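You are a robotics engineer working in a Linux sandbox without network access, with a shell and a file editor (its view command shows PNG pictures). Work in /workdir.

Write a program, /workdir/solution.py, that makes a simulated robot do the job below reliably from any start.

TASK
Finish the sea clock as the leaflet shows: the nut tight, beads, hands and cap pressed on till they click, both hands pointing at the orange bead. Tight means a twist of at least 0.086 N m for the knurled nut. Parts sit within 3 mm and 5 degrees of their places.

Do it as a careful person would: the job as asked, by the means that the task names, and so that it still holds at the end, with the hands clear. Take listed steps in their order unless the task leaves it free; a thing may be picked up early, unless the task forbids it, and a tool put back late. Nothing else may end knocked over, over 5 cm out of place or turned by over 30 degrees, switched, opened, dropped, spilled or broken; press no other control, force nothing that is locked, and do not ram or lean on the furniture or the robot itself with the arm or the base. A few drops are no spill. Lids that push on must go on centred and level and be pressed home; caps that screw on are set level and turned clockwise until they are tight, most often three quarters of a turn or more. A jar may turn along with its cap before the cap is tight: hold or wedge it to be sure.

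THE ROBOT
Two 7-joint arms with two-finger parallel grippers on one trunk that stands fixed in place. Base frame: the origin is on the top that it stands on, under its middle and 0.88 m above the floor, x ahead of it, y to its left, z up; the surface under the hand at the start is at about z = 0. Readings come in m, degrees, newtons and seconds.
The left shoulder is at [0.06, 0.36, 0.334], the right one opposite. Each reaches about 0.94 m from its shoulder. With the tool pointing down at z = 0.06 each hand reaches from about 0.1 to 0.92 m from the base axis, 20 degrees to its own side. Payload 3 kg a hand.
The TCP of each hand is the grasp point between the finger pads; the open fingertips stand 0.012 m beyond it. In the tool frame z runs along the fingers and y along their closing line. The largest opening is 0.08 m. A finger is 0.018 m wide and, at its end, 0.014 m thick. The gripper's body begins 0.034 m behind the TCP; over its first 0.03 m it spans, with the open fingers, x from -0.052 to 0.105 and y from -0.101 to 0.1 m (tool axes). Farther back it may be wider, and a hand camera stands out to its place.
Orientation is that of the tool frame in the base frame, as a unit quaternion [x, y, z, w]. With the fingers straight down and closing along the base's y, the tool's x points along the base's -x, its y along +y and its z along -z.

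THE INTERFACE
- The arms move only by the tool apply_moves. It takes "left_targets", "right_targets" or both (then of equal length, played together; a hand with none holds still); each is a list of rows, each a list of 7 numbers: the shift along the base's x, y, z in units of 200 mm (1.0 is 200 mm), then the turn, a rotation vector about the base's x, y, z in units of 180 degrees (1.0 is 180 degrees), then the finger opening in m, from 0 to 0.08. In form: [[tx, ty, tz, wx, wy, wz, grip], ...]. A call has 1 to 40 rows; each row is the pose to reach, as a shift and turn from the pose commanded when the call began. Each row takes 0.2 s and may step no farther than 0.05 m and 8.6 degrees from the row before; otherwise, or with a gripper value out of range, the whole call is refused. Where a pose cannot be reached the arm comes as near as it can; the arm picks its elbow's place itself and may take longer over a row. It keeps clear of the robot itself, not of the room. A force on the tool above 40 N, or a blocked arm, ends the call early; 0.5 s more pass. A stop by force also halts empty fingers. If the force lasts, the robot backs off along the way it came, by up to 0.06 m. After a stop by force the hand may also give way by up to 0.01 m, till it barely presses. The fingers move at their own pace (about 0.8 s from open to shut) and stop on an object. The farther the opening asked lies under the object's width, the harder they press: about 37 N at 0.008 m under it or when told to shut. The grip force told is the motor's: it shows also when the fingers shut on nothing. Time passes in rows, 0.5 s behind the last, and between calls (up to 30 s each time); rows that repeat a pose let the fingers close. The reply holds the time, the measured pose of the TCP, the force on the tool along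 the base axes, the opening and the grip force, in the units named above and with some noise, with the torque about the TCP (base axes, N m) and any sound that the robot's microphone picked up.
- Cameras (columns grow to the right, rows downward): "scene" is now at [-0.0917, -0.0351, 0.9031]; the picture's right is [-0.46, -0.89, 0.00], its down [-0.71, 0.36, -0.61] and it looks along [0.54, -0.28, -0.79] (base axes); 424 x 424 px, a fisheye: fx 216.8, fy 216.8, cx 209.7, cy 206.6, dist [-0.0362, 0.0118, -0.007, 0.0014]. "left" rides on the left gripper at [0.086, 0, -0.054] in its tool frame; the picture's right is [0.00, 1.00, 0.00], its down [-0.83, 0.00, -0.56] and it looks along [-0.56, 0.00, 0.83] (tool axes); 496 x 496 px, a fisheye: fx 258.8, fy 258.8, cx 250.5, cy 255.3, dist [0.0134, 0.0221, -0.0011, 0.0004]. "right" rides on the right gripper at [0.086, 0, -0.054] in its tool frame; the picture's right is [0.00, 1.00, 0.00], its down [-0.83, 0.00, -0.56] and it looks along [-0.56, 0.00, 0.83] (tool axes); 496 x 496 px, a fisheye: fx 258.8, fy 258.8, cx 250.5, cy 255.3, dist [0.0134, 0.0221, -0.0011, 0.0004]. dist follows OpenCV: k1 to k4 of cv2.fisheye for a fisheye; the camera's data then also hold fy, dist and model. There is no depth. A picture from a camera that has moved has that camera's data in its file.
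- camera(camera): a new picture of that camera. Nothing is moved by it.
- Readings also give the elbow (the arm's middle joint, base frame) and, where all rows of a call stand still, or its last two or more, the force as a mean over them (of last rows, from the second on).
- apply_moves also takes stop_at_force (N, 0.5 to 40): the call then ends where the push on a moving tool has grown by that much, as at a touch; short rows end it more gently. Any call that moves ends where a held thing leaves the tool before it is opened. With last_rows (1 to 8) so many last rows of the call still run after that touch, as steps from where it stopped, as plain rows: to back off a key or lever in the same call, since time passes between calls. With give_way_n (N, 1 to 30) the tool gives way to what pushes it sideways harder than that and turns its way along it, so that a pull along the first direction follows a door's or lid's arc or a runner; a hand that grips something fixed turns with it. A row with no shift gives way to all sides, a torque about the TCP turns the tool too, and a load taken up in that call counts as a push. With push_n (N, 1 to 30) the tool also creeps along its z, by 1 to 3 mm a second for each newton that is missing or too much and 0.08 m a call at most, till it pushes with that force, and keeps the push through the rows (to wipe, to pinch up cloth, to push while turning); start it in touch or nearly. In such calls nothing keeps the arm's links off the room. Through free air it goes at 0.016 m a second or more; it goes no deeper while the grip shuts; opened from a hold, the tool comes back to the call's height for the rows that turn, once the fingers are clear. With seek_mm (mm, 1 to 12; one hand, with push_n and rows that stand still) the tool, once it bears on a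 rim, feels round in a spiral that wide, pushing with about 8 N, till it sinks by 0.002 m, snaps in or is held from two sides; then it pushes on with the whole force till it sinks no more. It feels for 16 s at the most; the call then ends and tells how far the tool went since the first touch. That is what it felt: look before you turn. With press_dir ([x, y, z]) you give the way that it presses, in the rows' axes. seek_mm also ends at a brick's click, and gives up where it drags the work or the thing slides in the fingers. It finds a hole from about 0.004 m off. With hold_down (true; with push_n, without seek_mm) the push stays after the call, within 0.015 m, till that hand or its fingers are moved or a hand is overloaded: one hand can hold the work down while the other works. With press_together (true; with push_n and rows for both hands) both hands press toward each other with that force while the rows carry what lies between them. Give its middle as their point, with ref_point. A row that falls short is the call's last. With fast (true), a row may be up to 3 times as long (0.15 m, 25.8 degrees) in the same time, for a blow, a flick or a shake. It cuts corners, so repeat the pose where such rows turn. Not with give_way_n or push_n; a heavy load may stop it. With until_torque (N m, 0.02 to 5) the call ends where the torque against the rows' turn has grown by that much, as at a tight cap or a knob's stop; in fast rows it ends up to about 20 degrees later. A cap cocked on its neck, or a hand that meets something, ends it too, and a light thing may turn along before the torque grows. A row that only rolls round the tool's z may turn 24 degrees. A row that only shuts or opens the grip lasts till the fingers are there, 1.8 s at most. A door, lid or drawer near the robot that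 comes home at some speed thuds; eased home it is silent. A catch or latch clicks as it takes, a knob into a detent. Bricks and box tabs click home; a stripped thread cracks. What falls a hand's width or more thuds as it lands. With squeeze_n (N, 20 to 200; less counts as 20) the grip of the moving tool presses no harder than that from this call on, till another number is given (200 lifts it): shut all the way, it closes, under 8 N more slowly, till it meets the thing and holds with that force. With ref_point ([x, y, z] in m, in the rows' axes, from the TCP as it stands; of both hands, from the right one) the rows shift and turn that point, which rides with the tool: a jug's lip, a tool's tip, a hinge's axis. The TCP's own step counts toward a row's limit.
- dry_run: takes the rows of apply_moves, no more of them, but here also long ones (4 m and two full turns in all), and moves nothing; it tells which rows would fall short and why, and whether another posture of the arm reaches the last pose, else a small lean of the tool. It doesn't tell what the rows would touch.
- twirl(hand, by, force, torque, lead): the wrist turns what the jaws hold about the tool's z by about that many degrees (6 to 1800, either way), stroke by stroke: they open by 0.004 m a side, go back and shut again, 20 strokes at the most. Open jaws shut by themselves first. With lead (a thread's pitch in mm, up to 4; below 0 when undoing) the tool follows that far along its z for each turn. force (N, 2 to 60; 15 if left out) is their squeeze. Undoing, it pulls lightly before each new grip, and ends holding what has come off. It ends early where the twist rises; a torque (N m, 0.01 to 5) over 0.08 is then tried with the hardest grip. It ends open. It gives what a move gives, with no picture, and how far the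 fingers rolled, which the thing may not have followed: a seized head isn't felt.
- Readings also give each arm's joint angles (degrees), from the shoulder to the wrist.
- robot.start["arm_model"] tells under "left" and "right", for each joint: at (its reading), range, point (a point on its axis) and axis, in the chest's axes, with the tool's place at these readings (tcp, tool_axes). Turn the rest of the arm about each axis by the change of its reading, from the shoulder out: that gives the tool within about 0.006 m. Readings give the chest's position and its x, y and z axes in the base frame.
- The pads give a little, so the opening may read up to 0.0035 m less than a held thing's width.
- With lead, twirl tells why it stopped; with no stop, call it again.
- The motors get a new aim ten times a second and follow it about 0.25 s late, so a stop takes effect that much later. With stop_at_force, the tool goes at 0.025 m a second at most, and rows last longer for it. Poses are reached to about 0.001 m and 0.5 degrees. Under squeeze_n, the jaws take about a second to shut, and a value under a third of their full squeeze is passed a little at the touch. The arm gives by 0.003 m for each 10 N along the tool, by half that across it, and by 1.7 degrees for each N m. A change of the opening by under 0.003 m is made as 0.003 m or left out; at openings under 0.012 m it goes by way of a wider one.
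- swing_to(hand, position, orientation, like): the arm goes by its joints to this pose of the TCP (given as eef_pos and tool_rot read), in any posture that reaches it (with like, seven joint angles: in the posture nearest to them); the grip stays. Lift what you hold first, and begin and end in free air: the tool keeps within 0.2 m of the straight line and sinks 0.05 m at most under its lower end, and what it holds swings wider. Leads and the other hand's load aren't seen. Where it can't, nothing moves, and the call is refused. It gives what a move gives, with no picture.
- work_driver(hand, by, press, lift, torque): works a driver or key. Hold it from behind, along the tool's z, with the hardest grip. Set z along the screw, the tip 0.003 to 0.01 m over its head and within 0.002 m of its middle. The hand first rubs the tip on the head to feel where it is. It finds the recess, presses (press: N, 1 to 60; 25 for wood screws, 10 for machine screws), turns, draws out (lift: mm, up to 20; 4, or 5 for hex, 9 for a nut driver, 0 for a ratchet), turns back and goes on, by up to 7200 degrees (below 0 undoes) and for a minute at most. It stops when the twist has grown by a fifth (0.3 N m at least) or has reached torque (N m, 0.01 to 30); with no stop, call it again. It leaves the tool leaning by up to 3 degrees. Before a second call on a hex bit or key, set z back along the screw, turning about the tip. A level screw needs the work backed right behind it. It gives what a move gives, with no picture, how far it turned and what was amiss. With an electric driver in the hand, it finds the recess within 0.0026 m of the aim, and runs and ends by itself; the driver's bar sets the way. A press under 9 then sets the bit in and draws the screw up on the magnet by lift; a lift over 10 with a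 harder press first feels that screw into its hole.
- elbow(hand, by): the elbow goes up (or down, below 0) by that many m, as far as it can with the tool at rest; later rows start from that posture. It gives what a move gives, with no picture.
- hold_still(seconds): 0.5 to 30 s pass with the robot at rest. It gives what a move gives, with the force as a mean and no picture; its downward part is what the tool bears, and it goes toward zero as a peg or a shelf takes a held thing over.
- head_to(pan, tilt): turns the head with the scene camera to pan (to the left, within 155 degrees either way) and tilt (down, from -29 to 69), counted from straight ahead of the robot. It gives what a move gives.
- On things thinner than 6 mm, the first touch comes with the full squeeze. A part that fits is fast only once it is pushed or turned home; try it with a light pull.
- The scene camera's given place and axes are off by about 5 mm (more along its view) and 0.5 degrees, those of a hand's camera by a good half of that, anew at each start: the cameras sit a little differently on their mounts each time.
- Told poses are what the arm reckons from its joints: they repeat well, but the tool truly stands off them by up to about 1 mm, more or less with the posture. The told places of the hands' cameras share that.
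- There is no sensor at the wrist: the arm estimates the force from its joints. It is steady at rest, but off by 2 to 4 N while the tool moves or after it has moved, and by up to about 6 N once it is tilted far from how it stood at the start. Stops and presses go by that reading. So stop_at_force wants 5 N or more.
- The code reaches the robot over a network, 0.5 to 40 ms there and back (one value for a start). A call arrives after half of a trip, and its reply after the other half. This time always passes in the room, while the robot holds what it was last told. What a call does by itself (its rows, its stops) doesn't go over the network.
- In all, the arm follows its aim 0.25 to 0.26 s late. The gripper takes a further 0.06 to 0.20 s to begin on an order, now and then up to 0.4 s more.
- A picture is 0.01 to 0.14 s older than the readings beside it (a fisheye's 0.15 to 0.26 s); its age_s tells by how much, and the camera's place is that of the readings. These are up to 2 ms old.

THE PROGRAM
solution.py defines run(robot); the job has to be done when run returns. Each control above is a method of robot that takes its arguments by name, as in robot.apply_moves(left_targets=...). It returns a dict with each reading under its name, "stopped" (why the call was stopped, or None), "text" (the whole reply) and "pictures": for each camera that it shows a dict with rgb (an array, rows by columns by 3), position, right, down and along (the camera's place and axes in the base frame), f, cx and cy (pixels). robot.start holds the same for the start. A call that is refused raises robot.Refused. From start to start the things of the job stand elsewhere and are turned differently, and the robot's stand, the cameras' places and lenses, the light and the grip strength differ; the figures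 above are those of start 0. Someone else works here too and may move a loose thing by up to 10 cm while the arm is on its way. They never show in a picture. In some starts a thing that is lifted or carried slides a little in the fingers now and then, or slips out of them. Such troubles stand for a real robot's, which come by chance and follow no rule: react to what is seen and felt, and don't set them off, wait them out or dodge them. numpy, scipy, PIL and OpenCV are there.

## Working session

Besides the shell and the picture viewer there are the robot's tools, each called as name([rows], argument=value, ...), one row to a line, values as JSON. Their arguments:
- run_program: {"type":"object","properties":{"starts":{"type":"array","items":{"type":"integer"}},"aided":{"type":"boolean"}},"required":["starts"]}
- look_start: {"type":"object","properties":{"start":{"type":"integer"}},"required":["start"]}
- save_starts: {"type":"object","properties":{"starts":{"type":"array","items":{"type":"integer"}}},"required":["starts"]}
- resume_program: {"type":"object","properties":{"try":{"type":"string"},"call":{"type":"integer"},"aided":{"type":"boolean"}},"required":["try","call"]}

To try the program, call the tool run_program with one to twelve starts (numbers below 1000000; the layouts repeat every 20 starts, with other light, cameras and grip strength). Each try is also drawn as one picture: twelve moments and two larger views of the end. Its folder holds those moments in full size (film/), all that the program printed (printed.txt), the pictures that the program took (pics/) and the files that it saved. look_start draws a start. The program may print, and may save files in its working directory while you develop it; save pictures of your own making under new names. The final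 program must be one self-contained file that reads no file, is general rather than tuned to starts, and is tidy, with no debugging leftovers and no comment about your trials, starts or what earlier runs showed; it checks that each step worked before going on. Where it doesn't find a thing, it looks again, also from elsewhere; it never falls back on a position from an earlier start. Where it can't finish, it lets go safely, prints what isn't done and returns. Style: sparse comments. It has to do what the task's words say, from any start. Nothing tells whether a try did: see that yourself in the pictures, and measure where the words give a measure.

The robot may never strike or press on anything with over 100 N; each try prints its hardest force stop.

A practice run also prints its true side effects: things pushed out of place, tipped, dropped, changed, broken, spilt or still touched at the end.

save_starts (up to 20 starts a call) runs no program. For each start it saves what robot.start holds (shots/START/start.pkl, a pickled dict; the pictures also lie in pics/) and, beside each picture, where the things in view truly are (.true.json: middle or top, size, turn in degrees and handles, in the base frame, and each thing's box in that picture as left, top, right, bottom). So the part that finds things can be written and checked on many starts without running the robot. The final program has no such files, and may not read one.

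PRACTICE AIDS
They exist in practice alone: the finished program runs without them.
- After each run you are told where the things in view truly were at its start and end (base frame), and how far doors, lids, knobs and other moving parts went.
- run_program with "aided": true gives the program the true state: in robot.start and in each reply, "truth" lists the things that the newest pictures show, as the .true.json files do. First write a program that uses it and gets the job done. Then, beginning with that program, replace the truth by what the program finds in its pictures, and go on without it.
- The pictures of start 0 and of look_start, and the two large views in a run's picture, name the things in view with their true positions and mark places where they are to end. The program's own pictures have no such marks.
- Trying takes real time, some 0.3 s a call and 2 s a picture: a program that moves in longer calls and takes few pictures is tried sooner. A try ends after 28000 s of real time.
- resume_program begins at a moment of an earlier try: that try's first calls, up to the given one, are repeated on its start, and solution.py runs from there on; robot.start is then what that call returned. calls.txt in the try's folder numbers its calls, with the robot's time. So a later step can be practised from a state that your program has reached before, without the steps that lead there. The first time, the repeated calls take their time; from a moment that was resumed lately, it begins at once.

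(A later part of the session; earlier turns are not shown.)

```bash
cd /workdir && cat src/b_view.py src/c_chain.py src/d_clock.py src/e_room.py
```

```text
def blur(image, sigma):
    return cv2.GaussianBlur(np.float32(image), (0, 0), sigma)


def tones(rgb):
    """Red over green, green over blue and brightness, as logarithms."""
    logs = np.log(rgb + 8)
    return np.stack([logs[..., 0] - logs[..., 1], logs[..., 1] - logs[..., 2], logs[..., 1]], -1)


class View:
    """A fisheye picture and its camera's pose, corrected by what is known of the mount."""

    def __init__(self, picture, mount, hidden=()):
        self.rgb = np.asarray(picture['rgb'], np.float32)
        U, _, Vt = np.linalg.svd(np.column_stack([picture['right'], picture['down'], picture['along']]))
        self.told_R, self.told_eye = U @ Vt, np.array(picture['position'], float)
        self.f = np.array([picture['f'], picture['fy']])
        self.centre = np.array([picture['cx'], picture['cy']])
        self.dist, self.colours = np.array(picture['dist']), {}
        self.correct(mount)
        rows, columns = np.indices(self.rgb.shape[:2])
        free = np.uint8((np.hypot(columns - self.centre[0], rows - self.centre[1]) < 280) & (rows < self.centre[1] + 140))
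        for points in hidden:
            cv2.fillConvexPoly(free, cv2.convexHull(np.int32(self.project(points))), 0)
        self.free = cv2.erode(free, np.ones((17, 17)), borderValue=0)
        tone, self.wood = tones(self.rgb[:320:4, ::4]).reshape(-1, 3), np.array([0.18, 0.34, 4.7])
        for _ in range(2):
            wooden = (np.abs(tone - self.wood) < [0.12, 0.14, 0.9]).all(1)
            self.wood = np.median(tone[wooden], axis=0) if wooden.sum() > 200 else self.wood

    def correct(self, mount):
        """The mount holds the camera's shift and turn on the hand, and the error in the arm's height."""
        self.eye = self.told_eye + self.told_R @ mount[:3] + mount[6] * UP
        self.R = self.told_R @ cv2.Rodrigues(np.array(mount[3:6]))[0]

    def bend(self, t):
        k, s = self.dist, t * t
        return t * (1 + s * (k[0] + s * (k[1] + s * (k[2] + s * k[3]))))

    def project(self, points):
        q = (np.asarray(points) - self.eye) @ self.R
        r = np.hypot(q[..., 0], q[..., 1]) + 1e-12
        return q[..., :2] * (self.bend(np.arctan2(r, q[..., 2])) / r)[..., None] * self.f + self.centre

    def ray(self, pixels):
        m = (np.asarray(pixels, float) - self.centre) / self.f
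        d = np.linalg.norm(m, axis=-1) + 1e-12
        t = d.copy()
        for _ in range(12):
            t += d - self.bend(t)
        return np.concatenate([m * (np.sin(t) / d)[..., None], np.cos(t)[..., None]], -1) @ self.R.T

    def on_plane(self, pixels, z):
        d = self.ray(pixels)
        return self.eye + d * ((z - self.eye[2]) / d[..., 2])[..., None]

    def shows(self, points):
        """Whether the points lie in the picture, clear of the hand."""
        column, row = np.moveaxis(np.clip(self.project(points), 0, len(self.free) - 1).astype(int), -1, 0)
        return self.free[row, column] > 0

    def sample(self, points, image=None):
        px = self.project(points).astype(np.float32)
        px = px.reshape(-1, px.shape[-2], 2)
        out = cv2.remap(self.rgb if image is None else image, px, None, cv2.INTER_LINEAR)
        return out.reshape(np.shape(points)[:-1] + out.shape[2:])

    def alike(self, colour):
        """From 0 to 1, how much each pixel is of that colour; the board's wood tells the light's cast."""
        if colour not in self.colours:
            rgb = blur(self.rgb, 0.6)
            tone = tones(rgb) - self.wood
            tint = tone[..., 0] + 0.14 + 1j * (tone[..., 1] + 0.3)
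            strength, hue = np.abs(tint), np.angle(tint, deg=True)
            if colour == 'pale':
                image = ramp(strength, 0.27, 0.08) * ramp(tone[..., 2], -0.8, -0.3)
            elif colour == 'black':
                value = np.log(rgb.max(-1) + 8)
                image = ramp(strength, 0.4, 0.18) * ramp(ndimage.grey_closing(value, 51) - value, 0.25, 0.8)
            elif colour == 'red':
                image = ramp(tint.real - 0.8 * tint.imag, 0.1, 0.55) * ramp(hue, 36, 26)
            elif colour == 'orange':
                image = ramp(tint.real - 0.42 * tint.imag, 0.04, 0.19) * ramp(hue, 18, 32) * ramp(strength, 0.15, 0.4)
            else:
                image = ramp(strength, 0.45, 0.85) * ramp(hue, 58, 68) * ramp(hue, 110, 95)
            self.colours[colour] = np.float32(image)
        return self.colours[colour]


def grid(centre, half_x, half_y, step):
    """Points of a level patch; rows run along x and columns along y."""
    x, y = (np.arange(-round(h / step), round(h / step) + 1) * step for h in (half_x, half_y))
    return np.stack(np.broadcast_arrays(centre[0] + x[:, None], centre[1] + y[None, :], centre[2]), -1)


class Chain:
    """Kinematics of one arm, from the robot's own arm model."""

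    def __init__(self, start, hand):
        model, chest = start['arm_model'][hand], np.array(start['chest position'])
        self.at = np.array(model['at'])
        self.low, self.high = np.array(model['range']).T
        self.points = np.array(model['point']) + chest
        self.axes = np.array([a / np.linalg.norm(a) for a in np.array(model['axis'])])
        self.tcp = np.array(model['tcp']) + chest
        self.tool = np.array(model['tool_axes']).T
        self.shoulder = self.points[0]
        self.sense = np.sign(self.axes[0][2])

    def forward(self, q):
        R, t, points, axes = np.eye(3), np.zeros(3), [], []
        for p, a, d in zip(self.points, self.axes, q - self.at):
            points.append(R @ p + t)
            axes.append(R @ a)
            Q = turn(a, d)
            t, R = t + R @ (p - Q @ p), R @ Q
        return R @ self.tcp + t, R @ self.tool, np.array(points), np.array(axes)

    def inverse(self, p, yaw, pitch=0.0):
        """Joint angles with the elbow up, or None."""
        R = attitude(yaw, pitch)
        out = p - 0.21 * R[:, 2] - self.shoulder
        swing, far = bearing(out), np.hypot(out[0], out[1])
        middle = (self.low[6] + self.high[6]) / 2
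        roll = middle + wrap(self.sense * (swing - yaw) - middle)
        q = np.array([self.sense * swing, 150 * far - 58, 0, 195 - 130 * far, 0, 45, roll])
        rest, keep = q.copy(), np.diag([0.004, 0, 0.02, 0, 0.006, 0, 0])
        for step in range(40):
            tcp, tool, points, axes = self.forward(q)
            miss = np.r_[p - tcp, 0.3 * cv2.Rodrigues(R @ tool.T)[0].ravel()]
            if step > 8 and np.abs(miss).max() < 2e-4:
                return q
            J = np.vstack([np.cross(axes, tcp - points).T, 0.3 * axes.T])
            pull = keep @ keep * (step < 8)
            dq = np.linalg.solve(J.T @ J + pull + 1e-4 * np.eye(7), J.T @ miss - pull @ np.radians(q - rest))
            q = np.clip(q + np.clip(np.degrees(dq), -20, 20), self.low + 1.5, self.high - 1.5)
        return None


FACE_Z, FACE_RADIUS, DOT_RADIUS, PIN_RADIUS = 0.0353, 0.081, 0.0645, 0.066
DOT_HOURS = (1, 2, 4, 5, 7, 8, 10, 11)
MOUNT_SPREAD = np.array([0.002] * 3 + [0.003] * 3 + [0.0004])


class Clock:
    """The middle of the face and the bearing of twelve o'clock."""

    def __init__(self, centre, noon):
        self.centre, self.noon = np.array(centre, float), noon

    def at(self, hour, radius):
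        return self.centre + radius * heading(self.noon - 30 * hour)


def coolness(rgb):
    return (rgb[..., 1] + rgb[..., 2] - 2 * rgb[..., 0]) / (rgb.sum(-1) + 30)


def rough_noon(views, centre):
    """The painted sea deepens from sand to navy toward twelve o'clock."""
    near = grid([0, 0, 0], 0.07, 0.07, 0.002).reshape(-1, 3)
    near = near[np.linalg.norm(near, axis=1) < 0.07]
    slopes = []
    for view in views:
        seen = near[view.shows(centre + near)]
        rgb = view.sample(centre + seen)
        hue = (rgb[:, 2] - rgb[:, 1]) / (np.ptp(rgb, axis=1) + 10)
        slopes.append(np.linalg.lstsq(seen + UP, hue, rcond=None)[0])
    return bearing(np.median(slopes, axis=0))


def spot_clock(view):
    """The rough place of the clock, by its sea and its strip of sand."""
    step = 0.003
    points = grid([0.27, view.eye[1], FACE_Z], 0.24, 0.6, step)
    sea = np.clip((coolness(view.sample(points)) - 0.05) / 0.25, 0, 1).astype(np.float32)
    near = grid([0, 0, 0], 0.096, 0.096, step)
    r = np.linalg.norm(near, axis=-1)
    best, centre = 0.5, None
    for noon in range(0, 360, 10):
        water = (r < FACE_RADIUS - 0.003) & (near @ heading(noon) > -0.043)
        dry = ~water & (r < 0.096)
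        score = cv2.matchTemplate(sea, (water / water.sum() - dry / dry.sum()).astype(np.float32), cv2.TM_CCORR)
        i, j = np.unravel_index(score.argmax(), score.shape)
        if score[i, j] > best and view.shows(points[i + len(near) // 2, j + len(near) // 2]):
            best, centre = score[i, j], points[i + len(near) // 2, j + len(near) // 2]
    return None if centre is None else Clock(centre, rough_noon([view], centre))


def find_dots(view, clock, reach, twist):
    """(hour, pixel) of each painted dot that shows, searched round a guess of the clock's place."""
    step = 0.0004
    points = grid(clock.centre, 0.075 + reach, 0.075 + reach, step)
    red = np.sqrt(view.sample(points)[..., 0] + 10)
    core, fine = cv2.GaussianBlur(red, (0, 0), 2.0), cv2.GaussianBlur(red, (0, 0), 1.2)
    ring = np.zeros((21, 21), np.uint8)
    cv2.circle(ring, (10, 10), 9, 1)
    rise = np.clip(core - cv2.dilate(core, ring), 0, 1.5)
    wide, n, mid = cv2.GaussianBlur(rise, (0, 0), 2.0), round(reach / step), len(points) // 2
    best = (-1.0, None)
    for noon in clock.noon + np.arange(-twist, twist + 0.1, 0.5):
        cells = np.array([mid + np.round(DOT_RADIUS / step * heading(noon - 30 * h)[:2]) for h in DOT_HOURS], int)
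        score = sum(wide[i - n:i + n + 1, j - n:j + n + 1] for i, j in cells)
        if score.max() > best[0]:
            best = (score.max(), cells + np.unravel_index(score.argmax(), score.shape) - n)
    dots = []
    offsets = np.stack(np.mgrid[-11:12, -11:12], -1)
    distance = np.linalg.norm(offsets, axis=-1)
    for hour, (i, j) in zip(DOT_HOURS, best[1]):
        local = rise[i - 6:i + 7, j - 6:j + 7]
        if local.max() < 0.3 or not view.shows(points[i, j]):
            continue
        i, j = np.array([i, j]) + np.unravel_index(local.argmax(), local.shape) - 6
        patch = fine[i - 11:i + 12, j - 11:j + 12] ** 2
        floor = np.median(patch[distance > 8.5])
        weight = np.clip((patch - floor) / (patch[11, 11] - floor) - 0.35, 0, 0.4) * (distance < 8.5)
        shift = (weight[..., None] * offsets).sum((0, 1)) / weight.sum()
        dots.append((hour, view.project(points[i, j] + np.r_[shift * step, 0])))
    return dots


def fit_clock(sightings, clock, mount=()):
    """Fits the clock, and the camera's mount if one is given, to (view, dots) pairs; also gives the misses in pixels."""
    def unpack(x):
        return Clock([x[0], x[1], FACE_Z], np.degrees(x[2]))

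    def misses(x):
        out = []
        for view, dots in sightings:
            if len(mount):
                view.correct(x[3:])
            places = np.array([unpack(x).at(hour, DOT_RADIUS) for hour, _ in dots])
            out.append((view.project(places) - [pixel for _, pixel in dots]).ravel() / 0.3)
        return np.concatenate(out + [x[3:] / MOUNT_SPREAD[:len(mount)]])

    x = np.r_[clock.centre[:2], np.radians(clock.noon), mount]
    for loss in ('soft_l1', 'cauchy'):
        x = least_squares(misses, x, loss=loss, f_scale=1.5, x_scale=0.001).x
    pixels = misses(x)[:2 * sum(len(dots) for _, dots in sightings)].reshape(-1, 2)
    return unpack(x), x[3:], 0.3 * np.linalg.norm(pixels, axis=1)


def fit_mount(views, centre, mount):
    """The clock and the camera's mount from views all round, or None if too little of the clock shows."""
    if len(views) < 3:
        return None
    clock = Clock(centre, rough_noon(views, centre))
    for reach, twist in ((0.012, 12), (0.006, 4), (0.002, 1.5)):
        sightings = [(view, find_dots(view, clock, reach, twist)) for view in views]
        sightings = [(view, dots) for view, dots in sightings if len(dots) > 1]
        if len(sightings) < 3:
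            return None
        clock, mount, misses = fit_clock(sightings, clock, mount)
    log('CALIB', np.round(clock.centre * 1000, 2), round(clock.noon, 2), np.round(mount[:3] * 1000, 2), np.round(np.degrees(mount[3:6]), 2), np.round(mount[6] * 1000, 2), len(views), len(misses), np.round(np.median(misses), 2))
    return (clock, mount) if (misses < 0.8).sum() >= max(16, 0.7 * len(misses)) else None


BOARD_Z, BOARD_HALF = 0.009, np.array([0.1, 0.29])
BASES = np.array([[0.06, 0.36, 0.0], [0.06, -0.36, 0.0]])

# Room left to the things round the board, in its axes.
# Boxes: x from, x to, y from, y to, height, rise along x. Posts: x, y, radius, height.
BENCH_BOXES = np.array([
    [0.105, 1.0, -0.30, 0.19, 0.01, 1.45],
    [-0.13, 1.0, 0.37, 1.0, 0.028, 0.0],
    [0.02, 1.0, 0.41, 1.0, 0.4, 0.0],
    [0.035, 1.0, -1.0, -0.295, 0.105, 0.0],
    [-0.005, 1.0, -1.0, -0.35, 0.05, 0.0],
    [0.21, 1.0, -1.0, 1.0, 1.0, 0.0],
    [-0.28, 1.0, 0.59, 1.0, 1.0, 0.0],
])
BENCH_POSTS = (
    (0.168, 0.24, 0.06, 0.025), (0.168, 0.24, 0.055, 0.05), (0.168, 0.24, 0.051, 0.071), (0.168, 0.24, 0.035, 0.1),
    (0.114, 0.405, 0.025, 0.055),
)


def warmth(rgb):
    return (rgb[..., 0] - rgb[..., 2]) / (rgb[..., 0] + rgb[..., 2] + 20)


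class Board:
    def __init__(self, centre, yaw):
        self.centre, self.yaw, self.axes = at_height(centre, 0), yaw, turn(UP, yaw)

    def local(self, points):
        return (points - self.centre) @ self.axes

    def at(self, x, y, z=BOARD_Z):
        return self.centre + self.axes @ [x, y, z]

    def inset(self, points):
        """How far inside the board's edge the points lie."""
        return (BOARD_HALF - np.abs(self.local(points)[..., :2])).min(-1)


def fit_board(views, guesses, gap):
    """Fits the board's outline to the edge between wood and cloth, from the best of the guesses."""
    warm = [blur(warmth(view.rgb), 0.8) for view in views]
    along = np.linspace(-0.96, 0.96, 60)
    rim = np.concatenate([np.c_[np.full(60, s), along, np.zeros(60)] for s in (-1, 1)]
                         + [np.c_[along[::2], np.full(30, s), np.zeros(30)] for s in (-1, 1)])
    outward = np.trunc(rim)
    rim = rim * np.r_[BOARD_HALF, 0] + BOARD_Z * UP

    def contrast(board, gap):
        points = board.centre + np.array([rim - gap * outward, rim + gap * outward]) @ board.axes.T
        steps = np.array([np.subtract(*view.sample(points, image)) for view, image in zip(views, warm)])
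        return np.clip(steps, 0, 0.25)[seen].mean()

    seen = np.array([view.shows(guesses[len(guesses) // 2].at(0, 0, 0) + rim) for view in views])
    board = max(guesses, key=lambda board: contrast(board, gap))
    while gap > 0.0009:
        steps = np.stack(np.mgrid[-2:3, -2:3, -1:2], -1).reshape(-1, 3) * [gap / 3, gap / 3, gap * 100]
        board = max((Board(board.centre + step, board.yaw + step[2]) for step in steps), key=lambda b: contrast(b, gap))
        gap /= 2
    return board if contrast(board, 0.005) > 0.06 else None


def block(x, y, z, step):
    """Points that fill a box."""
    spans = [np.linspace(a, b, int(np.ceil(abs(b - a) / step)) + 1) for a, b in (x, y, z)]
    return np.stack(np.meshgrid(*spans), -1).reshape(-1, 3)


FINGER = np.concatenate([
    block((-0.009, 0.009), (0, 0.014), (0.012, -0.004), 0.005),
    block((-0.012, 0.012), (0.012, 0.027), (-0.018, -0.032), 0.012),
])
BODY = np.concatenate([
    block((-0.019, 0.019), (-0.103, 0.103), (-0.034, -0.034), 0.011),
    block((-0.029, 0.029), (-0.103, 0.103), (-0.1, -0.06), 0.03),
    block((-0.053, -0.03), (-0.017, 0.017), (-0.081, -0.044), 0.012),
    block((-0.04, 0.04), (-0.088, -0.05), (-0.15, -0.112), 0.04),
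    [[x, y, z] for y in (-0.013, 0, 0.013)
     for x, z in ((0.091, -0.049), (0.108, -0.072), (0.074, -0.061), (0.091, -0.084), (0.06, -0.075), (0.04, -0.082))],
    [r * heading(a) + [0, 0, z] for a in range(0, 360, 30) for r, z in ((0.047, -0.11), (0.062, -0.18), (0.062, -0.26))],
])


def fingers(opening):
    one = FINGER + [0, opening / 2, 0]
    return np.concatenate([one, one * [1, -1, 1]])


class Room:
    """What a hand has to keep clear of; posts are upright cylinders (x, y, radius, top)."""

    def __init__(self, board, posts):
        self.board = board
        self.posts = np.array(posts + [[*board.at(x, y)[:2], radius, top] for x, y, radius, top in BENCH_POSTS])
        slab = [[-BOARD_HALF[0], BOARD_HALF[0], -BOARD_HALF[1], BOARD_HALF[1], BOARD_Z, 0], [-9, 9, -9, 9, 0, 0]]
        self.boxes = np.concatenate([BENCH_BOXES, slab])

    def distances(self, points):
        x, y, z = self.board.local(points).T[:, :, None]
        x0, x1, y0, y1, top, rise = self.boxes.T
        aside = np.maximum(np.maximum(x0 - x, x - x1), np.maximum(y0 - y, y - y1))
        boxes = np.maximum(aside, (z - top - rise * (x - x0)) / np.hypot(1, rise))
        aside = np.linalg.norm(points[:, None, :2] - self.posts[:, :2], axis=-1) - self.posts[:, 2]
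        return np.minimum(boxes.min(1), np.maximum(aside, z - self.posts[:, 3]).min(1))

    def gaps(self, p, R, opening):
        """The least distances of the fingers and of the rest of the hand from anything."""
        return [self.distances(p + points @ R.T).min() for points in (fingers(opening), BODY)]
```

```bash
cd /workdir && cat src/f_parts.py src/g_scene.py; cat build.sh dev/spy.py dev/main.py dev/ed.py dev/show.sh
```

```text
class Kind:
    """A sort of round part, by its profile; a mirror-like one shows its colour only where it reflects the ceiling."""

    def __init__(self, name, colour, radius, height, shoulder=0.0, blade=0.0, mirror=False):
        self.name, self.colour, self.radius, self.height = name, colour, radius, height
        self.domed, self.blade, self.mirror = shoulder > 0, blade, mirror
        arc = np.linspace(0, np.pi / 2, 7)
        self.r = np.r_[radius, radius, radius - shoulder * (1 - np.cos(arc))]
        self.h = np.r_[-height / 2, -height / 2, height / 2 - shoulder * (1 - np.sin(arc))]
        self.slope = np.r_[-np.pi / 2, 0, arc]

    def outline(self, axis, sight, across):
        """Points round the part's picture, as complex numbers."""
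        side = unit(np.cross(axis, sight + 1e-6))
        turns = np.linspace(0, 2 * np.pi, 48, endpoint=False)[:, None, None]
        radial = np.cos(turns) * side + np.sin(turns) * np.cross(axis, side)
        points = self.r[:, None] * radial + self.h[:, None] * axis
        if self.mirror:
            normals = np.cos(self.slope)[:, None] * radial + np.sin(self.slope)[:, None] * axis
            facing = normals @ sight
            points = points[(facing < 0) & (sight[2] - 2 * facing * normals[..., 2] > -0.2)]
        z = (points @ across / (1 + points @ sight / 0.16)).ravel()
        hull = cv2.convexHull(np.float32(np.c_[z.real, z.imag] * 1e3), returnPoints=False).ravel()
        z = z[np.r_[hull, hull[0]]]
        run = np.r_[0, np.cumsum(np.abs(np.diff(z)))]
        return np.interp(np.linspace(0, run[-1], 48, endpoint=False), run, z)

    def depth(self, axes):
        """How far the part's middle stands over what it lies on."""
        up = np.asarray(axes)[..., 2:]
        return (self.r * np.sqrt(np.clip(1 - up ** 2, 0, 1)) - self.h * up).max(-1)


WASHER = Kind('washer', 'black', 0.0112, 0.003)
NUT = Kind('nut', 'brass', 0.0121, 0.009)
ORANGE = Kind('orange bead', 'orange', 0.0079, 0.0124, shoulder=0.003)
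WHITE = Kind('white bead', 'pale', 0.0075, 0.0124, shoulder=0.003)
SHORT = Kind('short hand', 'black', 0.0076, 0.009, blade=0.046)
LONG = Kind('long hand', 'red', 0.0076, 0.009, blade=0.07)
CAP = Kind('cap', 'pale', 0.0066, 0.012, shoulder=0.003, mirror=True)
BLADE_DROP = 0.0035


class Patch:
    """What a view shows round a point, redrawn square to the line of sight, to be matched with a part along some axes."""
    STEP = 0.0003

    def __init__(self, view, kind, axes, centre, half):
        self.kind, self.axes, self.centre, self.sight = kind, axes, centre, unit(centre - view.eye)
        self.range = np.linalg.norm(centre - view.eye)
        self.margin = 1.4 * self.range / view.f[0]
        right = unit(np.cross(self.sight, view.R[:, 1]))
        down = np.cross(self.sight, right)
        self.across = right + 1j * down
        flat = grid([0, 0, 0], half, half, self.STEP)
        points = centre + flat[..., 1:2] * right + flat[..., :1] * down
        self.rgb = view.sample(points)
        self.alike, self.light = view.sample(points, view.alike(kind.colour)), tones(blur(self.rgb, 1.2))[..., 2]
        gy, gx = np.gradient(self.light - blur(self.light, 6), self.STEP * 1000)
        self.edges = (gx + 1j * gy) ** 2 / (cv2.dilate(gx ** 2 + gy ** 2, np.ones((5, 5))) + 0.025 ** 2)
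        self.outlines = np.array([kind.outline(axis, self.sight, self.across) for axis in axes])
        self.normals = 1j * np.exp(1j * np.angle(np.roll(self.outlines, 1, axis=1) - np.roll(self.outlines, -1, axis=1)))

    def at(self, image, z):
        middle = len(image) // 2
        i, j = (np.clip(np.rint(v / self.STEP).astype(int) + middle, 0, 2 * middle) for v in (z.imag, z.real))
        return image[i, j]

    def score(self, centres, slack=1):
        """How well the colours follow the part's outline, and whether its hole and streaks are where they should be."""
        scale = self.range / (self.range + (centres - self.centre) @ self.sight)[..., None]
        middle = ((centres - self.centre) @ self.across)[..., None] * scale
        outline, normals = middle + self.outlines * scale, self.normals
        inside, outside = (self.at(self.alike, outline + s * self.margin * normals) for s in (-slack, slack))
        edges = (self.at(self.edges, outline) * normals.conj() ** 2).real
        score = (inside - outside + 0.5 * inside * outside * edges).mean(-1)
        facing, along = self.axes @ self.sight, (self.axes @ self.across)[:, None]
        spin = np.exp(1j * np.angle(along))
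        if self.kind.domed:
            end = middle - np.sign(facing)[:, None] * along * self.kind.height / 2
            flanks = self.at(self.light, end + spin * [0.004j, -0.004j]).min(-1)
            hole = flanks - self.at(self.light, end + spin * [0, 0.0019j, -0.0019j]).min(-1)
            hole = np.clip(hole - 0.35, -0.1 - 0.25 * (facing > 0.7), 0.4)
            score = score + 0.5 * hole * np.sign(facing) * ramp(np.abs(facing), 0.2, 0.45)
        if self.kind.mirror:
            core = 0.45 * outline[..., ::3] + 0.55 * outline.mean(-1, keepdims=True)
            streaks = -(self.at(self.edges, core) * spin.conj() ** 2).real.mean(-1)
            score = score + 0.45 * (streaks - 0.22) * (1 - self.axes[:, 2] ** 2)
        return score


def tilted(tilt, azimuth):
    return np.sin(np.radians(tilt)) * heading(azimuth) + np.cos(np.radians(tilt)) * UP


# On level ground a part stands, or lies on its side or its shoulder; against an edge it may lean any way.
STEADY = np.array([UP, -UP] + [tilted(t, a) for t in (90, 108) for a in range(0, 360, 15)])
ANY_WAY = np.vstack([STEADY, [tilted(t, a) for t in (25, 45, 65, 135) for a in range(0, 360, 20)]])


def fit_part(kind, views, guess, grounds, reach, axes=ANY_WAY):
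    """The (score, middle, axis) that best explain the views, for a part that lies on one of the ground heights."""
    start = at_height(guess, np.mean(grounds) + kind.height / 2)
    patches = [Patch(view, kind, axes, start, reach + kind.radius + 0.006 + np.ptp(grounds) / 2) for view in views]
    places = np.concatenate([grid(at_height(guess, z), reach, reach, 0.001).reshape(-1, 3) for z in grounds])
    centres = places[:, None] + kind.depth(axes)[:, None] * UP
    coarse = sum(patch.score(centres) for patch in patches).argmax(0)
    nudges = grid([0, 0, 0], 0.0012, 0.0012, 0.0003).reshape(-1, 1, 3)
    centres = centres[coarse, np.arange(len(axes))] + nudges
    scores = np.array([patch.score(centres) for patch in patches]) - 2e4 * (nudges ** 2).sum(-1)
    steady = np.abs(np.sin(2 * np.arccos(axes[:, 2]))) < 0.1
    total = scores.max(1).mean(0) - 0.04 * ~steady
    k = total.argmax()
    weights = np.exp(100 * (scores[..., k] - scores[..., k].max(1, keepdims=True)))
    return total[k], (weights / weights.sum(1, keepdims=True)).mean(0) @ centres[:, k], axes[k]


def fit_on_pin(kind, view, foot, rises):
    """The (score, rise) that best explain the view, for a part that is threaded on the pin at foot."""
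    centres = foot + (rises[:, None] + kind.height / 2) * UP
    patch = Patch(view, kind, UP[None], centres.mean(0), np.ptp(rises) / 2 + kind.radius + 0.008)
    scores = np.mean([patch.score(centres, slack) for slack in (1, 2, 3)], axis=0)
    return scores.max(), np.average(rises, weights=np.exp(40 * (scores - scores.max())))


def fit_blade(kind, views, root, slopes=(0,), pointings=range(0, 360, 3)):
    """The (score, direction) of a hand's blade, which starts near root and rises by one of the slopes."""
    stations, across = np.linspace(0.011, kind.blade - 0.005, 20), np.linspace(-0.009, 0.009, 19)
    profile = (1 - (across / 0.0037) ** 2) * np.exp(-0.5 * (across / 0.0037) ** 2)
    profile = (profile - profile.mean()) / 3.8

    def score(way, shift):
        points = root + stations[:, None, None] * way + (across[:, None] + shift) * unit(np.cross(way, UP))
        return np.mean([view.sample(points, view.alike(kind.colour)) @ profile for view in views])

    slope, pointing = max(product(slopes, pointings), key=lambda c: score(tilted(90 - c[0], c[1]), 0))
    ways = [tilted(90 - slope, pointing + d) for d in np.arange(-4, 4.1, 0.5)]
    way, shift = max(product(ways, np.linspace(-0.0012, 0.0012, 7)), key=lambda c: score(*c) - 5e3 * c[1] ** 2)
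    return score(way, shift), way


class Part:
    """A loose part as it was last seen; blade is the direction in which a hand points."""

    def __init__(self, kind, score, centre, axis=UP, blade=None):
        self.kind, self.score, self.centre, self.axis, self.blade = kind, score, centre, axis, blade
        self.upright, self.ground = axis[2] > 0.98, centre[2] - kind.depth(axis)

    def along_blade(self):
        if self.blade is None:
            return np.zeros((0, 3))
        return self.centre - BLADE_DROP * self.axis + np.arange(0.012, self.kind.blade, 0.004)[:, None] * self.blade

    def posts(self):
        body = [*self.centre[:2], self.kind.radius + 0.002 * (not self.upright), 2 * self.centre[2] - self.ground]
        return [body] + [[x, y, 0.004, z + 0.003] for x, y, z in self.along_blade()]


class Seat(namedtuple('Seat', 'kind hour rise')):
    """Where a part belongs: on the pin at an hour or else on the spindle, that far over the face."""

    def foot(self, clock):
        return clock.centre if self.hour is None else clock.at(self.hour, PIN_RADIUS)

    def centre(self, clock):
        return self.foot(clock) + (self.rise + self.kind.height / 2) * UP

    @property
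    def top(self):
        return SPINDLE_TOP if self.hour is None else PIN_TOP

    def __str__(self):
        return self.kind.name + ('' if self.hour is None else f" at {self.hour} o'clock")


SEATS = (Seat(WASHER, None, 0.0), Seat(NUT, None, 0.003), Seat(ORANGE, 12, 0.0), Seat(WHITE, 3, 0.0),
         Seat(WHITE, 6, 0.0), Seat(WHITE, 9, 0.0), Seat(SHORT, None, 0.012), Seat(LONG, None, 0.0222),
         Seat(CAP, None, 0.032))
PEG_Z, PIN_TOP, SPINDLE_TOP = 0.017, 0.007, 0.038
FAINT, CLEAR = 0.3, 0.48


def peaks(image, floor):
    """The cells of the local maxima, the highest first."""
    cells = np.argwhere((image == ndimage.maximum_filter(image, 15)) & (image > floor))
    return sorted(map(tuple, cells), key=lambda cell: -image[cell])


class Scene:
    """What is known of the board, the clock and the parts."""

    def __init__(self, board, clock):
        self.board, self.clock, self.to_do = board, clock, list(SEATS)
        self.parts, self.mirages, self.peg = [], [], None

    def ground(self, points):
        on_face = np.linalg.norm((points - self.clock.centre)[..., :2], axis=-1) < FACE_RADIUS
        return np.where(on_face, FACE_Z, BOARD_Z * (self.board.inset(points) > 0))

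    def grounds(self, kind, p):
        """The heights on which a part near p may lie."""
        near = self.ground(p + np.array([0.005 * heading(a) for a in range(0, 360, 45)]))
        if kind is WASHER and (self.peg is None or flat_distance(p, self.peg) < 0.006):
            near = np.r_[near, PEG_Z]
        return np.unique(near)

    def fixtures(self):
        clock, face = self.clock, self.clock.centre[2]
        posts = [[*base[:2], radius, top] for base in BASES for radius, top in ((0.102, 0.175), (0.092, 0.42))]
        posts += [[0, 0, 0.05, 1], [0, 0, 0.075, 0.03]]
        posts += [[*clock.centre[:2], FACE_RADIUS + 0.002, face], [*clock.at(12, 0.089)[:2], 0.009, 0.022]]
        posts += [[*clock.centre[:2], 0.012, face + 0.012], [*clock.centre[:2], 0.008, face + 0.045]]
        for seat in SEATS:
            if seat.hour:
                radius, top = (0.003, PIN_TOP) if seat in self.to_do else (0.008, 0.013)
                posts += [[*seat.foot(clock)[:2], radius, face + top]]
            elif seat.kind.blade and seat not in self.to_do:
                posts += Part(seat.kind, 1, seat.centre(clock), UP, heading(clock.noon)).posts()[1:]
        return posts

    def room(self, but=None):
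        """All that is in a hand's way, but for the small things at one place."""
        posts = self.fixtures() + [post for part in self.parts if part.score > CLEAR for post in part.posts()]
        posts += [] if self.peg is None else [[*self.peg[:2], 0.006, PEG_Z + 0.006]]
        return Room(self.board, [p for p in posts if but is None or p[2] > 0.02 or flat_distance(p, but) > 0.004])

    def pass_over(self, part):
        """Puts a part last among its kind, or forgets it if it is doubtful."""
        if part.score > CLEAR:
            part.score = CLEAR + 0.001
        else:
            self.parts.remove(part)
            self.mirages.append(part.centre)

    def measure(self, colour, views, guess, reach, rough=False):
        """The loose part of that colour that best explains the views."""
        found = []
        for kind in dict.fromkeys(seat.kind for seat in self.to_do if seat.kind.colour == colour):
            if kind.blade and rough:
                guess = fit_part(kind, views, guess, [self.ground(guess)], 0.6 * kind.blade, UP[None])[1]
            grounds = self.grounds(kind, guess)
            level = list(grounds) == [BOARD_Z]
            axes = UP[None] if kind.blade else STEADY if level or rough else ANY_WAY
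            score, centre, axis = fit_part(kind, views, guess, grounds, reach, axes)
            blade = None
            if kind.blade:
                slopes = [0] if level or len(views) == 1 else range(-10, 51, 10)
                fit, blade = fit_blade(kind, views, centre - BLADE_DROP * UP, slopes)
                score, axis = (score + min(fit, 1)) / 2, unit(UP - blade * blade[2])
            found.append(Part(kind, score, centre, -axis if axis[2] < 0 and not kind.domed else axis, blade))
        return max(found, key=lambda part: part.score)

    def standing_out(self, views, points):
        """How far the views disagree about the cloth at each point, as they do where something stands on it."""
        near, layers, maps = np.ones((3, 3)), [], [np.full(points.shape[:2], np.inf)]
        for view in views:
            sight = (view.eye - points) / (view.eye - points)[..., 2:]
            seen = view.shows(points) & (np.linalg.norm(sight, axis=-1) < 1.55)
            for z in (0.001, BOARD_Z, FACE_Z):
                seen &= self.ground(points + z * sight) < z
            seen = ndimage.binary_erosion(seen, iterations=3)
            light = blur(np.log(view.sample(points).mean(-1) + 8), 0.9)
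            light -= blur(light * seen, 5) / (blur(seen, 5) + 1e-6)
            layers.append((light, cv2.erode(light, near), cv2.dilate(light, near), seen, view.eye))
        for (a, a_low, a_high, a_seen, a_eye), (b, b_low, b_high, b_seen, b_eye) in combinations(layers, 2):
            both = a_seen & b_seen
            if np.linalg.norm(a_eye - b_eye) > 0.05 and both.any():
                apart = np.clip(np.max([a - b_high, b_low - a, b - a_high, a_low - b], axis=0), 0, 0.1)
                cover = blur(both, 4)
                maps.append(np.where(cover > 0.6, 20 * blur(apart * both, 4) / (cover + 1e-6), np.inf))
        maps = np.sort(maps, axis=0)
        quartile = np.maximum(np.isfinite(maps).sum(0, keepdims=True) - 1, 0) // 4
        return np.nan_to_num(np.take_along_axis(maps, quartile, 0)[0], posinf=0)

    def scan(self, views):
        """Lists what may be loose parts, the likeliest first."""
        self.board = fit_board(views, [self.board], 0.004) or self.board
        cloth = self.board.centre + grid([-0.025, 0, 0], 0.225, 0.4, 0.001) @ self.board.axes.T
        points = cloth + (self.ground(cloth) + 0.008)[..., None] * UP
        weights = np.array([view.shows(points) * unit(view.eye - points)[..., 2] ** 8 for view in views], np.float32)
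        shares = weights / (weights.sum(0) + 1e-9)
        colours = dict.fromkeys(seat.kind.colour for seat in self.to_do)
        fixed = Room(self.board, self.fixtures())

        def spots(image, floor):
            return [cell for cell in peaks(image, floor) if fixed.distances(points[cell][None])[0] > 0.003]

        def against_board(view):
            return self.board.inset(view.eye + (points - view.eye) * (view.eye[2] - BOARD_Z) / (view.eye - points)[..., 2:]) > 0.001

        found = []
        for colour in colours:
            image = sum(share * view.sample(points, view.alike(colour)) * (colour != 'pale' or against_board(view))
                        for view, share in zip(views, shares))
            for i, j in spots(blur(image, 4) - blur(image, 12), 0.15)[:8]:
                nearest = [views[k] for k in np.argsort(-weights[:, i, j])[:3] if weights[k, i, j] > 0]
                if nearest:
                    found.append(self.measure(colour, nearest, points[i, j], 0.004, rough=True))
        found = [part for part in found if part.score > FAINT and fixed.distances(part.centre[None])[0] > 0.001]
        if 'pale' in colours:
            odd = self.standing_out(views, cloth)
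            odd = odd - ndimage.grey_opening(odd, 25) / 2
            cells = [cell for cell in spots(odd, 0.25) if all(flat_distance(points[cell], p) > 0.008 for p in self.mirages)]
            found += [Part(WHITE, FAINT * odd[cell] / 2, points[cell]) for cell in cells[:8]]
        self.parts = []
        for part in sorted(found, key=lambda part: -part.score - 0.2 * (part.blade is not None)):
            rivals = [other for other in self.parts if other.score > CLEAR or other.kind.colour == part.kind.colour]
            if all(flat_distance(part.centre, post) > post[2] + 0.005 for other in rivals for post in other.posts()):
                wanted = sum(seat.kind.colour == part.kind.colour for seat in self.to_do)
                if sum(other.kind.colour == part.kind.colour for other in self.parts) >= wanted:
                    part.score = min(part.score, CLEAR - 0.001)
                self.parts.append(part)
#!/bin/bash
cd /workdir; cat src/[a-y]_*.py dev/spy.py dev/${1:-main}.py > solution.py; python -c "import solution"


import pickle
LOG, TAG, T0 = [], [''], time.time()
LOGFILE = open('log.txt', 'w')
def log(*a): print(*a, file=LOGFILE); LOGFILE.flush()
class Spy:
    """Logs every call; development only."""
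    def __init__(s, robot):
        s.robot, s.start, s.Refused, s.n, s.state = robot, robot.start, robot.Refused, 0, robot.start
        s.truth = robot.start.get('truth')
    def __getattr__(s, name):
        def call(**kw):
            hand = kw.get('hand') or kw.get('camera') or ('left' if 'left_targets' in kw else 'right')
            try: r = getattr(s.robot, name)(**kw)
            except s.Refused as e:
                s.n += 1; log('   #%d' % s.n, name, hand[0], 'REFUSED', e, np.round(kw.get('position', []), 3)); raise
            s.n += 1
            if r.get('truth'): s.truth = r['truth']
            if name == 'camera':
                v = dict(r['pictures'][hand]); v.update(hand=hand, tag=TAG[0], truth=r.get('truth'), n=s.n); v['rgb'] = np.asarray(v['rgb'], np.uint8)
                v['state'] = {k: x for k, x in s.state.items() if k not in ('pictures', 'truth', 'arm_model')}
                LOG.append(v); log('   #%d' % s.n, 'camera', hand[0], len(LOG) - 1, TAG[0])
            elif name == 'dry_run':
                if 'every row' not in r['text']: log('   #%d' % s.n, 'dry', r['text'][:200].replace('\n', ' | '))
            else:
                s.state = r
                keep = [l[:110] for l in r['text'].split('\n') if not l.startswith(('left_', 'right_', 'chest', 'head', 'left j', 'right j', 't:', 'stops so far'))]
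                R = Rotation.from_quat(r[hand + '_tool_rot']).as_matrix()
                opts = {k: v for k, v in kw.items() if k not in ('hand', 'position', 'orientation', 'like', 'left_targets', 'right_targets')}
                log('   #%d' % s.n, name[:5], hand[0], 't%.0f/%.0f' % (r['t'], time.time() - T0), np.round(np.array(r[hand + '_eef_pos']) * 1000, 1).tolist(), 'yaw %.1f pitch %.1f' % (bearing(R[:, 1]) - 90, np.degrees(np.arcsin(R[2, 0]))),
                      'F', r[hand + '_force'], 'Tz', r[hand + '_ft_torque'][2], 'w %.1f' % (1000 * r[hand + '_grip_width']), opts or '', keep or '')
            return r
        return call
def things(r, name=None):
    t = r['things'] if isinstance(r, dict) else r
    return [x for x in t if name is None or x['name'] == name]
def dump(): pickle.dump(LOG, open('views.pkl', 'wb'))
def finish(job):
    W = job.watch; META = {a.hand: a.mount for a in W.arms}
    if W.scene: META.update(board=(W.scene.board.centre, W.scene.board.yaw), clock_right=(W.scene.clock.centre, W.scene.clock.noon))
    LOG.append(dict(tag='meta', **META)); dump()
Part.__str__ = lambda p: '%s %.2f %s T%d%s%s' % (p.kind.name, p.score, np.round(p.centre * 1000, 1).tolist(), np.degrees(np.arccos(np.clip(p.axis[2], -1, 1))), '' if p.upright else ' az %d' % bearing(p.axis), '' if p.blade is None else ' pt %.1f' % bearing(p.blade))
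_run, _Job, JOBS = run, Job, []
def Job(robot):
    JOBS.append(_Job(robot)); return JOBS[0]
def run(robot):
    try:
        _run(Spy(robot))
    finally:
        finish(JOBS[0]); log('END', time.process_time(), time.time() - T0)
def sub(p, old, new):
    s=open(p).read()
    assert s.count(old)>=1, (p, old)
    open(p,'w').write(s.replace(old,new))
def between(p, a, b, new):
    s=open(p).read(); i=s.index(a); j=s.index(b,i) if b else len(s)
    open(p,'w').write(s[:i]+new+s[j:])
#!/bin/bash
# usage: show.sh RUN [FROM_REGEX [N [all]]]
f=$(ls -d runs/$1*/ | head -1)log.txt
if [ -n "$4" ]; then X='^zzz'; else X=' swing \| camera '; fi
awk "/${2:-.}/{f=1} f" $f | grep -v '^left_\|^right_\|^chest\|^head\|^t: \|^fingers rolled\|^strokes\|^stopped: ' | grep -v "$X" | sed "s/np.float64//g; s/'stop_at_force'/saf/; s/'squeeze_n'/sq/; s/, 'press_dir': \[0, 0, -1\]//; s/   #/#/; s/ apply / /; s/ pitch / p/; s/ yaw / y/; s/, /,/g" | cut -c1-210 | head -${3:-100}
```

```bash
cd /workdir && ls runs | tail -8 && dev/show.sh 043_start79 '========= short' 90 all
```

```text
042_start56
042_start57
042_start59
042_start70
043_start44
043_start46
043_start59
043_start79
========= short hand
#292 swing r t586/805 [275.5,2.5,330.5] y14.7 p-0.0 F [-0.6,-1.9,0.4] Tz -0.02 w 80.0  
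#293 swing r t588/806 [378.3,-179.2,487.7] y7.6 p-0.2 F [0.5,-0.4,0.1] Tz 0.03 w 80.0  
#294 swing r t590/807 [300.1,-360.3,620.3] y-0.1 p-0.2 F [-1.0,-3.0,1.1] Tz -0.04 w 80.0  
#295 swing l t591/808 [378.0,180.1,487.7] y-5.4 p0.0 F [0.3,0.4,1.5] Tz -0.07 w 80.0  
#296 swing l t593/809 [275.6,2.3,330.4] y-11.5 p-0.2 F [1.6,0.2,1.7] Tz 0.06 w 80.0  
#297 swing l t595/811 [182.8,13.6,115.0] y-11.5 p-0.1 F [1.8,-0.1,1.3] Tz 0.08 w 80.0  
#298 camera l 65 
#299 swing l t597/813 [193.7,-23.0,129.8] y-56.8 p30.1 F [1.2,-0.7,0.1] Tz 0.0 w 80.0  
#300 camera l 66 
#301 swing l t599/815 [237.8,17.6,115.4] y-66.3 p-0.2 F [1.4,-0.7,0.0] Tz -0.07 w 80.0  
#302 camera l 67 
#303 swing l t600/817 [183.7,0.0,114.8] y-76.8 p0.0 F [1.9,-0.3,1.8] Tz 0.0 w 80.0  
#304 camera l 68 
#305 swing l t602/819 [238.2,17.3,115.7] y-66.4 p-0.2 F [1.3,-0.5,1.3] Tz -0.06 w 80.0  
#306 swing l t603/821 [229.3,-61.4,130.4] y-131.5 p30.0 F [1.8,-0.4,0.4] Tz 0.08 w 80.0  
#307 camera l 69 
#308 swing l t606/823 [276.7,3.0,160.4] y-131.7 p0.0 F [0.8,-0.5,0.6] Tz 0.09 w 80.0  
#309 swing l t607/824 [182.6,13.4,115.2] y-171.5 p-0.1 F [2.3,-0.3,-0.1] Tz -0.07 w 80.0  
#310 camera l 70 
#311 swing l t610/827 [182.8,13.7,114.9] y-251.4 p-0.1 F [1.8,0.5,1.7] Tz -0.04 w 80.0  
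#312 camera l 71 
CALIB [182.42  -6.19  35.3 ] 72.15 [-3.83 -0.67  0.98] [0.04 0.17 0.19] 0.09 7 53 0.29
#313 swing l t612/830 [214.1,-38.7,114.7] y-254.7 p-0.2 F [1.7,-0.4,0.8] Tz 0.05 w 80.0  
#314 camera l 72 
INSPECT short hand [ 236. -122.   13.] 0.81 -> short hand 0.71 [234.5,-121.3,13.5] T0 pt 0.5
PICK left short hand 0.71 [234.5,-121.3,13.5] T0 pt 0.5 [ 234.5 -121.3   24.5] (-157.0,0) END [182.4  -6.2  62.8] ((-85.35324143933396),0)
#315 l t614/833 [213.8,-38.7,114.8] y-255.2 p-0.1 F [0.5,0.6,1.9] Tz 0.01 w 22.8  
#316 swing l t617/835 [234.4,-121.2,114.5] y-157.2 p-0.1 F [0.8,1.5,1.1] Tz 0.04 w 22.8  
#318 l t618/836 [234.2,-121.1,60.5] y-157.2 p-0.1 F [1.4,-0.1,2.0] Tz 0.16 w 22.8  
#319 camera l 73 
NEAR 0.55 [0.2 0.7 0. ] [0.5 1.  0. ]
#320 l t620/838 [234.4,-122.1,41.6] y-157.2 p-0.1 F [1.2,0.7,1.0] Tz 0.12 w 22.8  
#321 l t621/839 [234.6,-121.5,24.1] y-157.2 p-0.1 F [1.1,0.3,1.0] Tz 0.09 w 22.8 {saf: 7} 
#322 l t622/840 [234.6,-121.5,24.2] y-157.2 p-0.1 F [1.0,0.3,1.0] Tz 0.1 w 14.0 {sq: 60} 
#323 l t625/843 [234.8,-121.7,115.4] y-157.2 p-0.1 F [2.1,-0.6,-0.6] Tz -0.2 w 14.0  
#324 swing l t627/846 [182.2,-6.2,114.9] y-85.5 p0.2 F [2.2,-0.3,0.4] Tz 0.03 w 14.0  
#326 camera l 74 
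TRACK [182.22  -6.26  35.3 ] 72.09 [0.1 0.2 0.1 0.1 0.4 0.1 0. ]
#327 camera l 75 
TRACK [182.2   -6.21  35.3 ] 72.08 [0.  0.2 0.1 0.2 0.3 0.2 0.1]
POINT 1.01 -1.5
#328 l t629/850 [182.3,-6.3,114.8] y-84.0 p0.2 F [1.6,0.2,-0.7] Tz -0.06 w 14.0  
#329 l t629/851 [182.3,-6.3,114.8] y-84.0 p0.2 F [1.6,0.1,-0.7] Tz -0.07 w 14.0  
#330 l t630/852 [182.3,-6.1,91.9] y-84.0 p0.2 F [0.7,0.4,2.0] Tz -0.07 w 14.0  
#331 l t634/857 [182.4,-6.5,64.2] y-84.0 p0.2 F [1.1,-0.4,1.8] Tz 0.09 w 14.0 {saf: 6} 
#332 camera l 76 
TRACK [182.71  -6.14  35.3 ] 72.11 [0.4 0.6 0.5 0.2 0.5 0.4]
POINT 0.35 2.5
SETBACK short hand its blade does not show
#333 l t637/865 [182.5,-6.1,115.4] y-84.0 p0.2 F [2.5,1.5,-0.3] Tz -0.12 w 14.0  
#334 swing l t640/868 [296.0,-107.0,115.2] y0.1 p0.1 F [2.7,-0.4,1.5] Tz -0.03 w 14.0  
#336 l t641/870 [295.9,-108.0,41.1] y0.0 p0.1 F [1.9,-0.2,1.3] Tz 0.01 w 14.0  
#337 l t643/872 [296.0,-108.0,25.3] y-0.1 p0.1 F [0.6,0.6,0.8] Tz -0.12 w 14.0 {saf: 6} 
#338 l t644/873 [295.6,-107.3,24.9] y-0.0 p0.1 F [1.4,0.6,1.5] Tz -0.07 w 23.0  
#339 l t647/875 [295.1,-107.4,115.4] y0.0 p0.1 F [1.4,-0.5,0.4] Tz -0.36 w 23.0  
#340 l t648/875 [295.1,-107.4,115.3] y0.0 p0.1 F [1.3,-0.4,0.6] Tz -0.36 w 30.1  
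#341 l t648/876 [295.2,-107.4,115.3] y0.0 p0.1 F [1.4,-0.4,0.7] Tz -0.35 w 30.1  
#342 l t650/877 [295.1,-107.4,115.2] y0.0 p0.1 F [1.4,-0.4,0.5] Tz -0.36 w 79.8  
#343 swing l t651/878 [187.8,20.0,115.1] y0.0 p-0.0 F [2.3,0.2,0.8] Tz -0.07 w 79.8  
#344 camera l 77 
TRACK [182.32  -6.    35.3 ] 72.03 [0.2 0.2 0.1 0.2 0.3 0.2 0.1]
SEAT short hand 0.02 9.5
#345 swing l t653/880 [283.1,-67.0,114.7] y15.1 p-0.1 F [0.9,-0.5,1.0] Tz -0.02 w 79.8  
#346 camera l 78 
TRACK [182.93  -6.67  35.3 ] 72.08 [0.1 0.1 0.2 0.3]
SEAT short hand 0.04 8.4
#347 swing l t656/883 [306.8,-10.8,115.0] y-44.8 p-0.1 F [1.7,-1.3,1.1] Tz -0.09 w 79.8  
#348 camera l 79 
TRACK [183.06  -6.16  35.3 ] 72.09 [0.1 0.1 0.2 0. ]
SEAT short hand 0.09 8.8
#349 swing l t658/886 [338.2,-181.8,115.5] y-60.1 p0.1 F [0.6,-0.4,1.3] Tz -0.11 w 79.8  
#350 camera l 80 
INSPECT short hand [ 295. -108.   14.] 2.00 -> short hand 0.75 [294.4,-107.9,13.5] T0 pt 156.0
PICK left short hand 0.75 [294.4,-107.9,13.5] T0 pt 156.0 [ 294.4 -107.9   24.5] (-1.5,0) END [183.1  -6.2  62.8] ((-85.40961497843615),0)
#351 l t660/889 [338.4,-182.4,114.5] y-60.0 p-0.1 F [1.5,-0.5,1.5] Tz -0.16 w 22.8  
#352 swing l t662/891 [294.3,-107.5,115.2] y-1.6 p-0.2 F [2.6,0.3,0.7] Tz -0.19 w 22.8  
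#354 l t664/891 [294.4,-108.5,60.6] y-1.8 p-0.2 F [1.6,-0.6,0.8] Tz 0.03 w 22.8  
#355 camera l 81 
NEAR 0.42 [-1.   0.3  0. ] [0. 0. 0.]
#356 l t665/893 [294.5,-107.9,41.2] y-1.5 p-0.1 F [1.6,-0.9,0.1] Tz -0.09 w 22.8  
#357 l t666/894 [294.0,-107.8,24.4] y-1.3 p-0.1 F [2.1,-0.1,2.1] Tz 0.19 w 22.8 {saf: 7} 
#358 l t667/896 [294.0,-107.9,24.5] y-1.3 p-0.1 F [2.1,-0.3,2.7] Tz 0.19 w 13.8 {sq: 60} 
#359 l t670/900 [294.1,-108.0,115.2] y-1.3 p-0.1 F [1.3,0.4,0.1] Tz -0.15 w 13.8  
#360 swing l t672/903 [182.4,-6.1,115.6] y-85.2 p0.2 F [0.3,0.7,0.4] Tz -0.14 w 13.8  
#362 camera l 82 
TRACK [182.29  -6.12  35.3 ] 72.07 [0.  0.2 0.1 0.2 0.2 0.2 0.1]
#363 camera l 83 
TRACK [182.19  -6.15  35.3 ] 72.06 [0.1 0.2 0.1 0.2 0.3 0.1 0.1]
POINT 1.03 2.5
```

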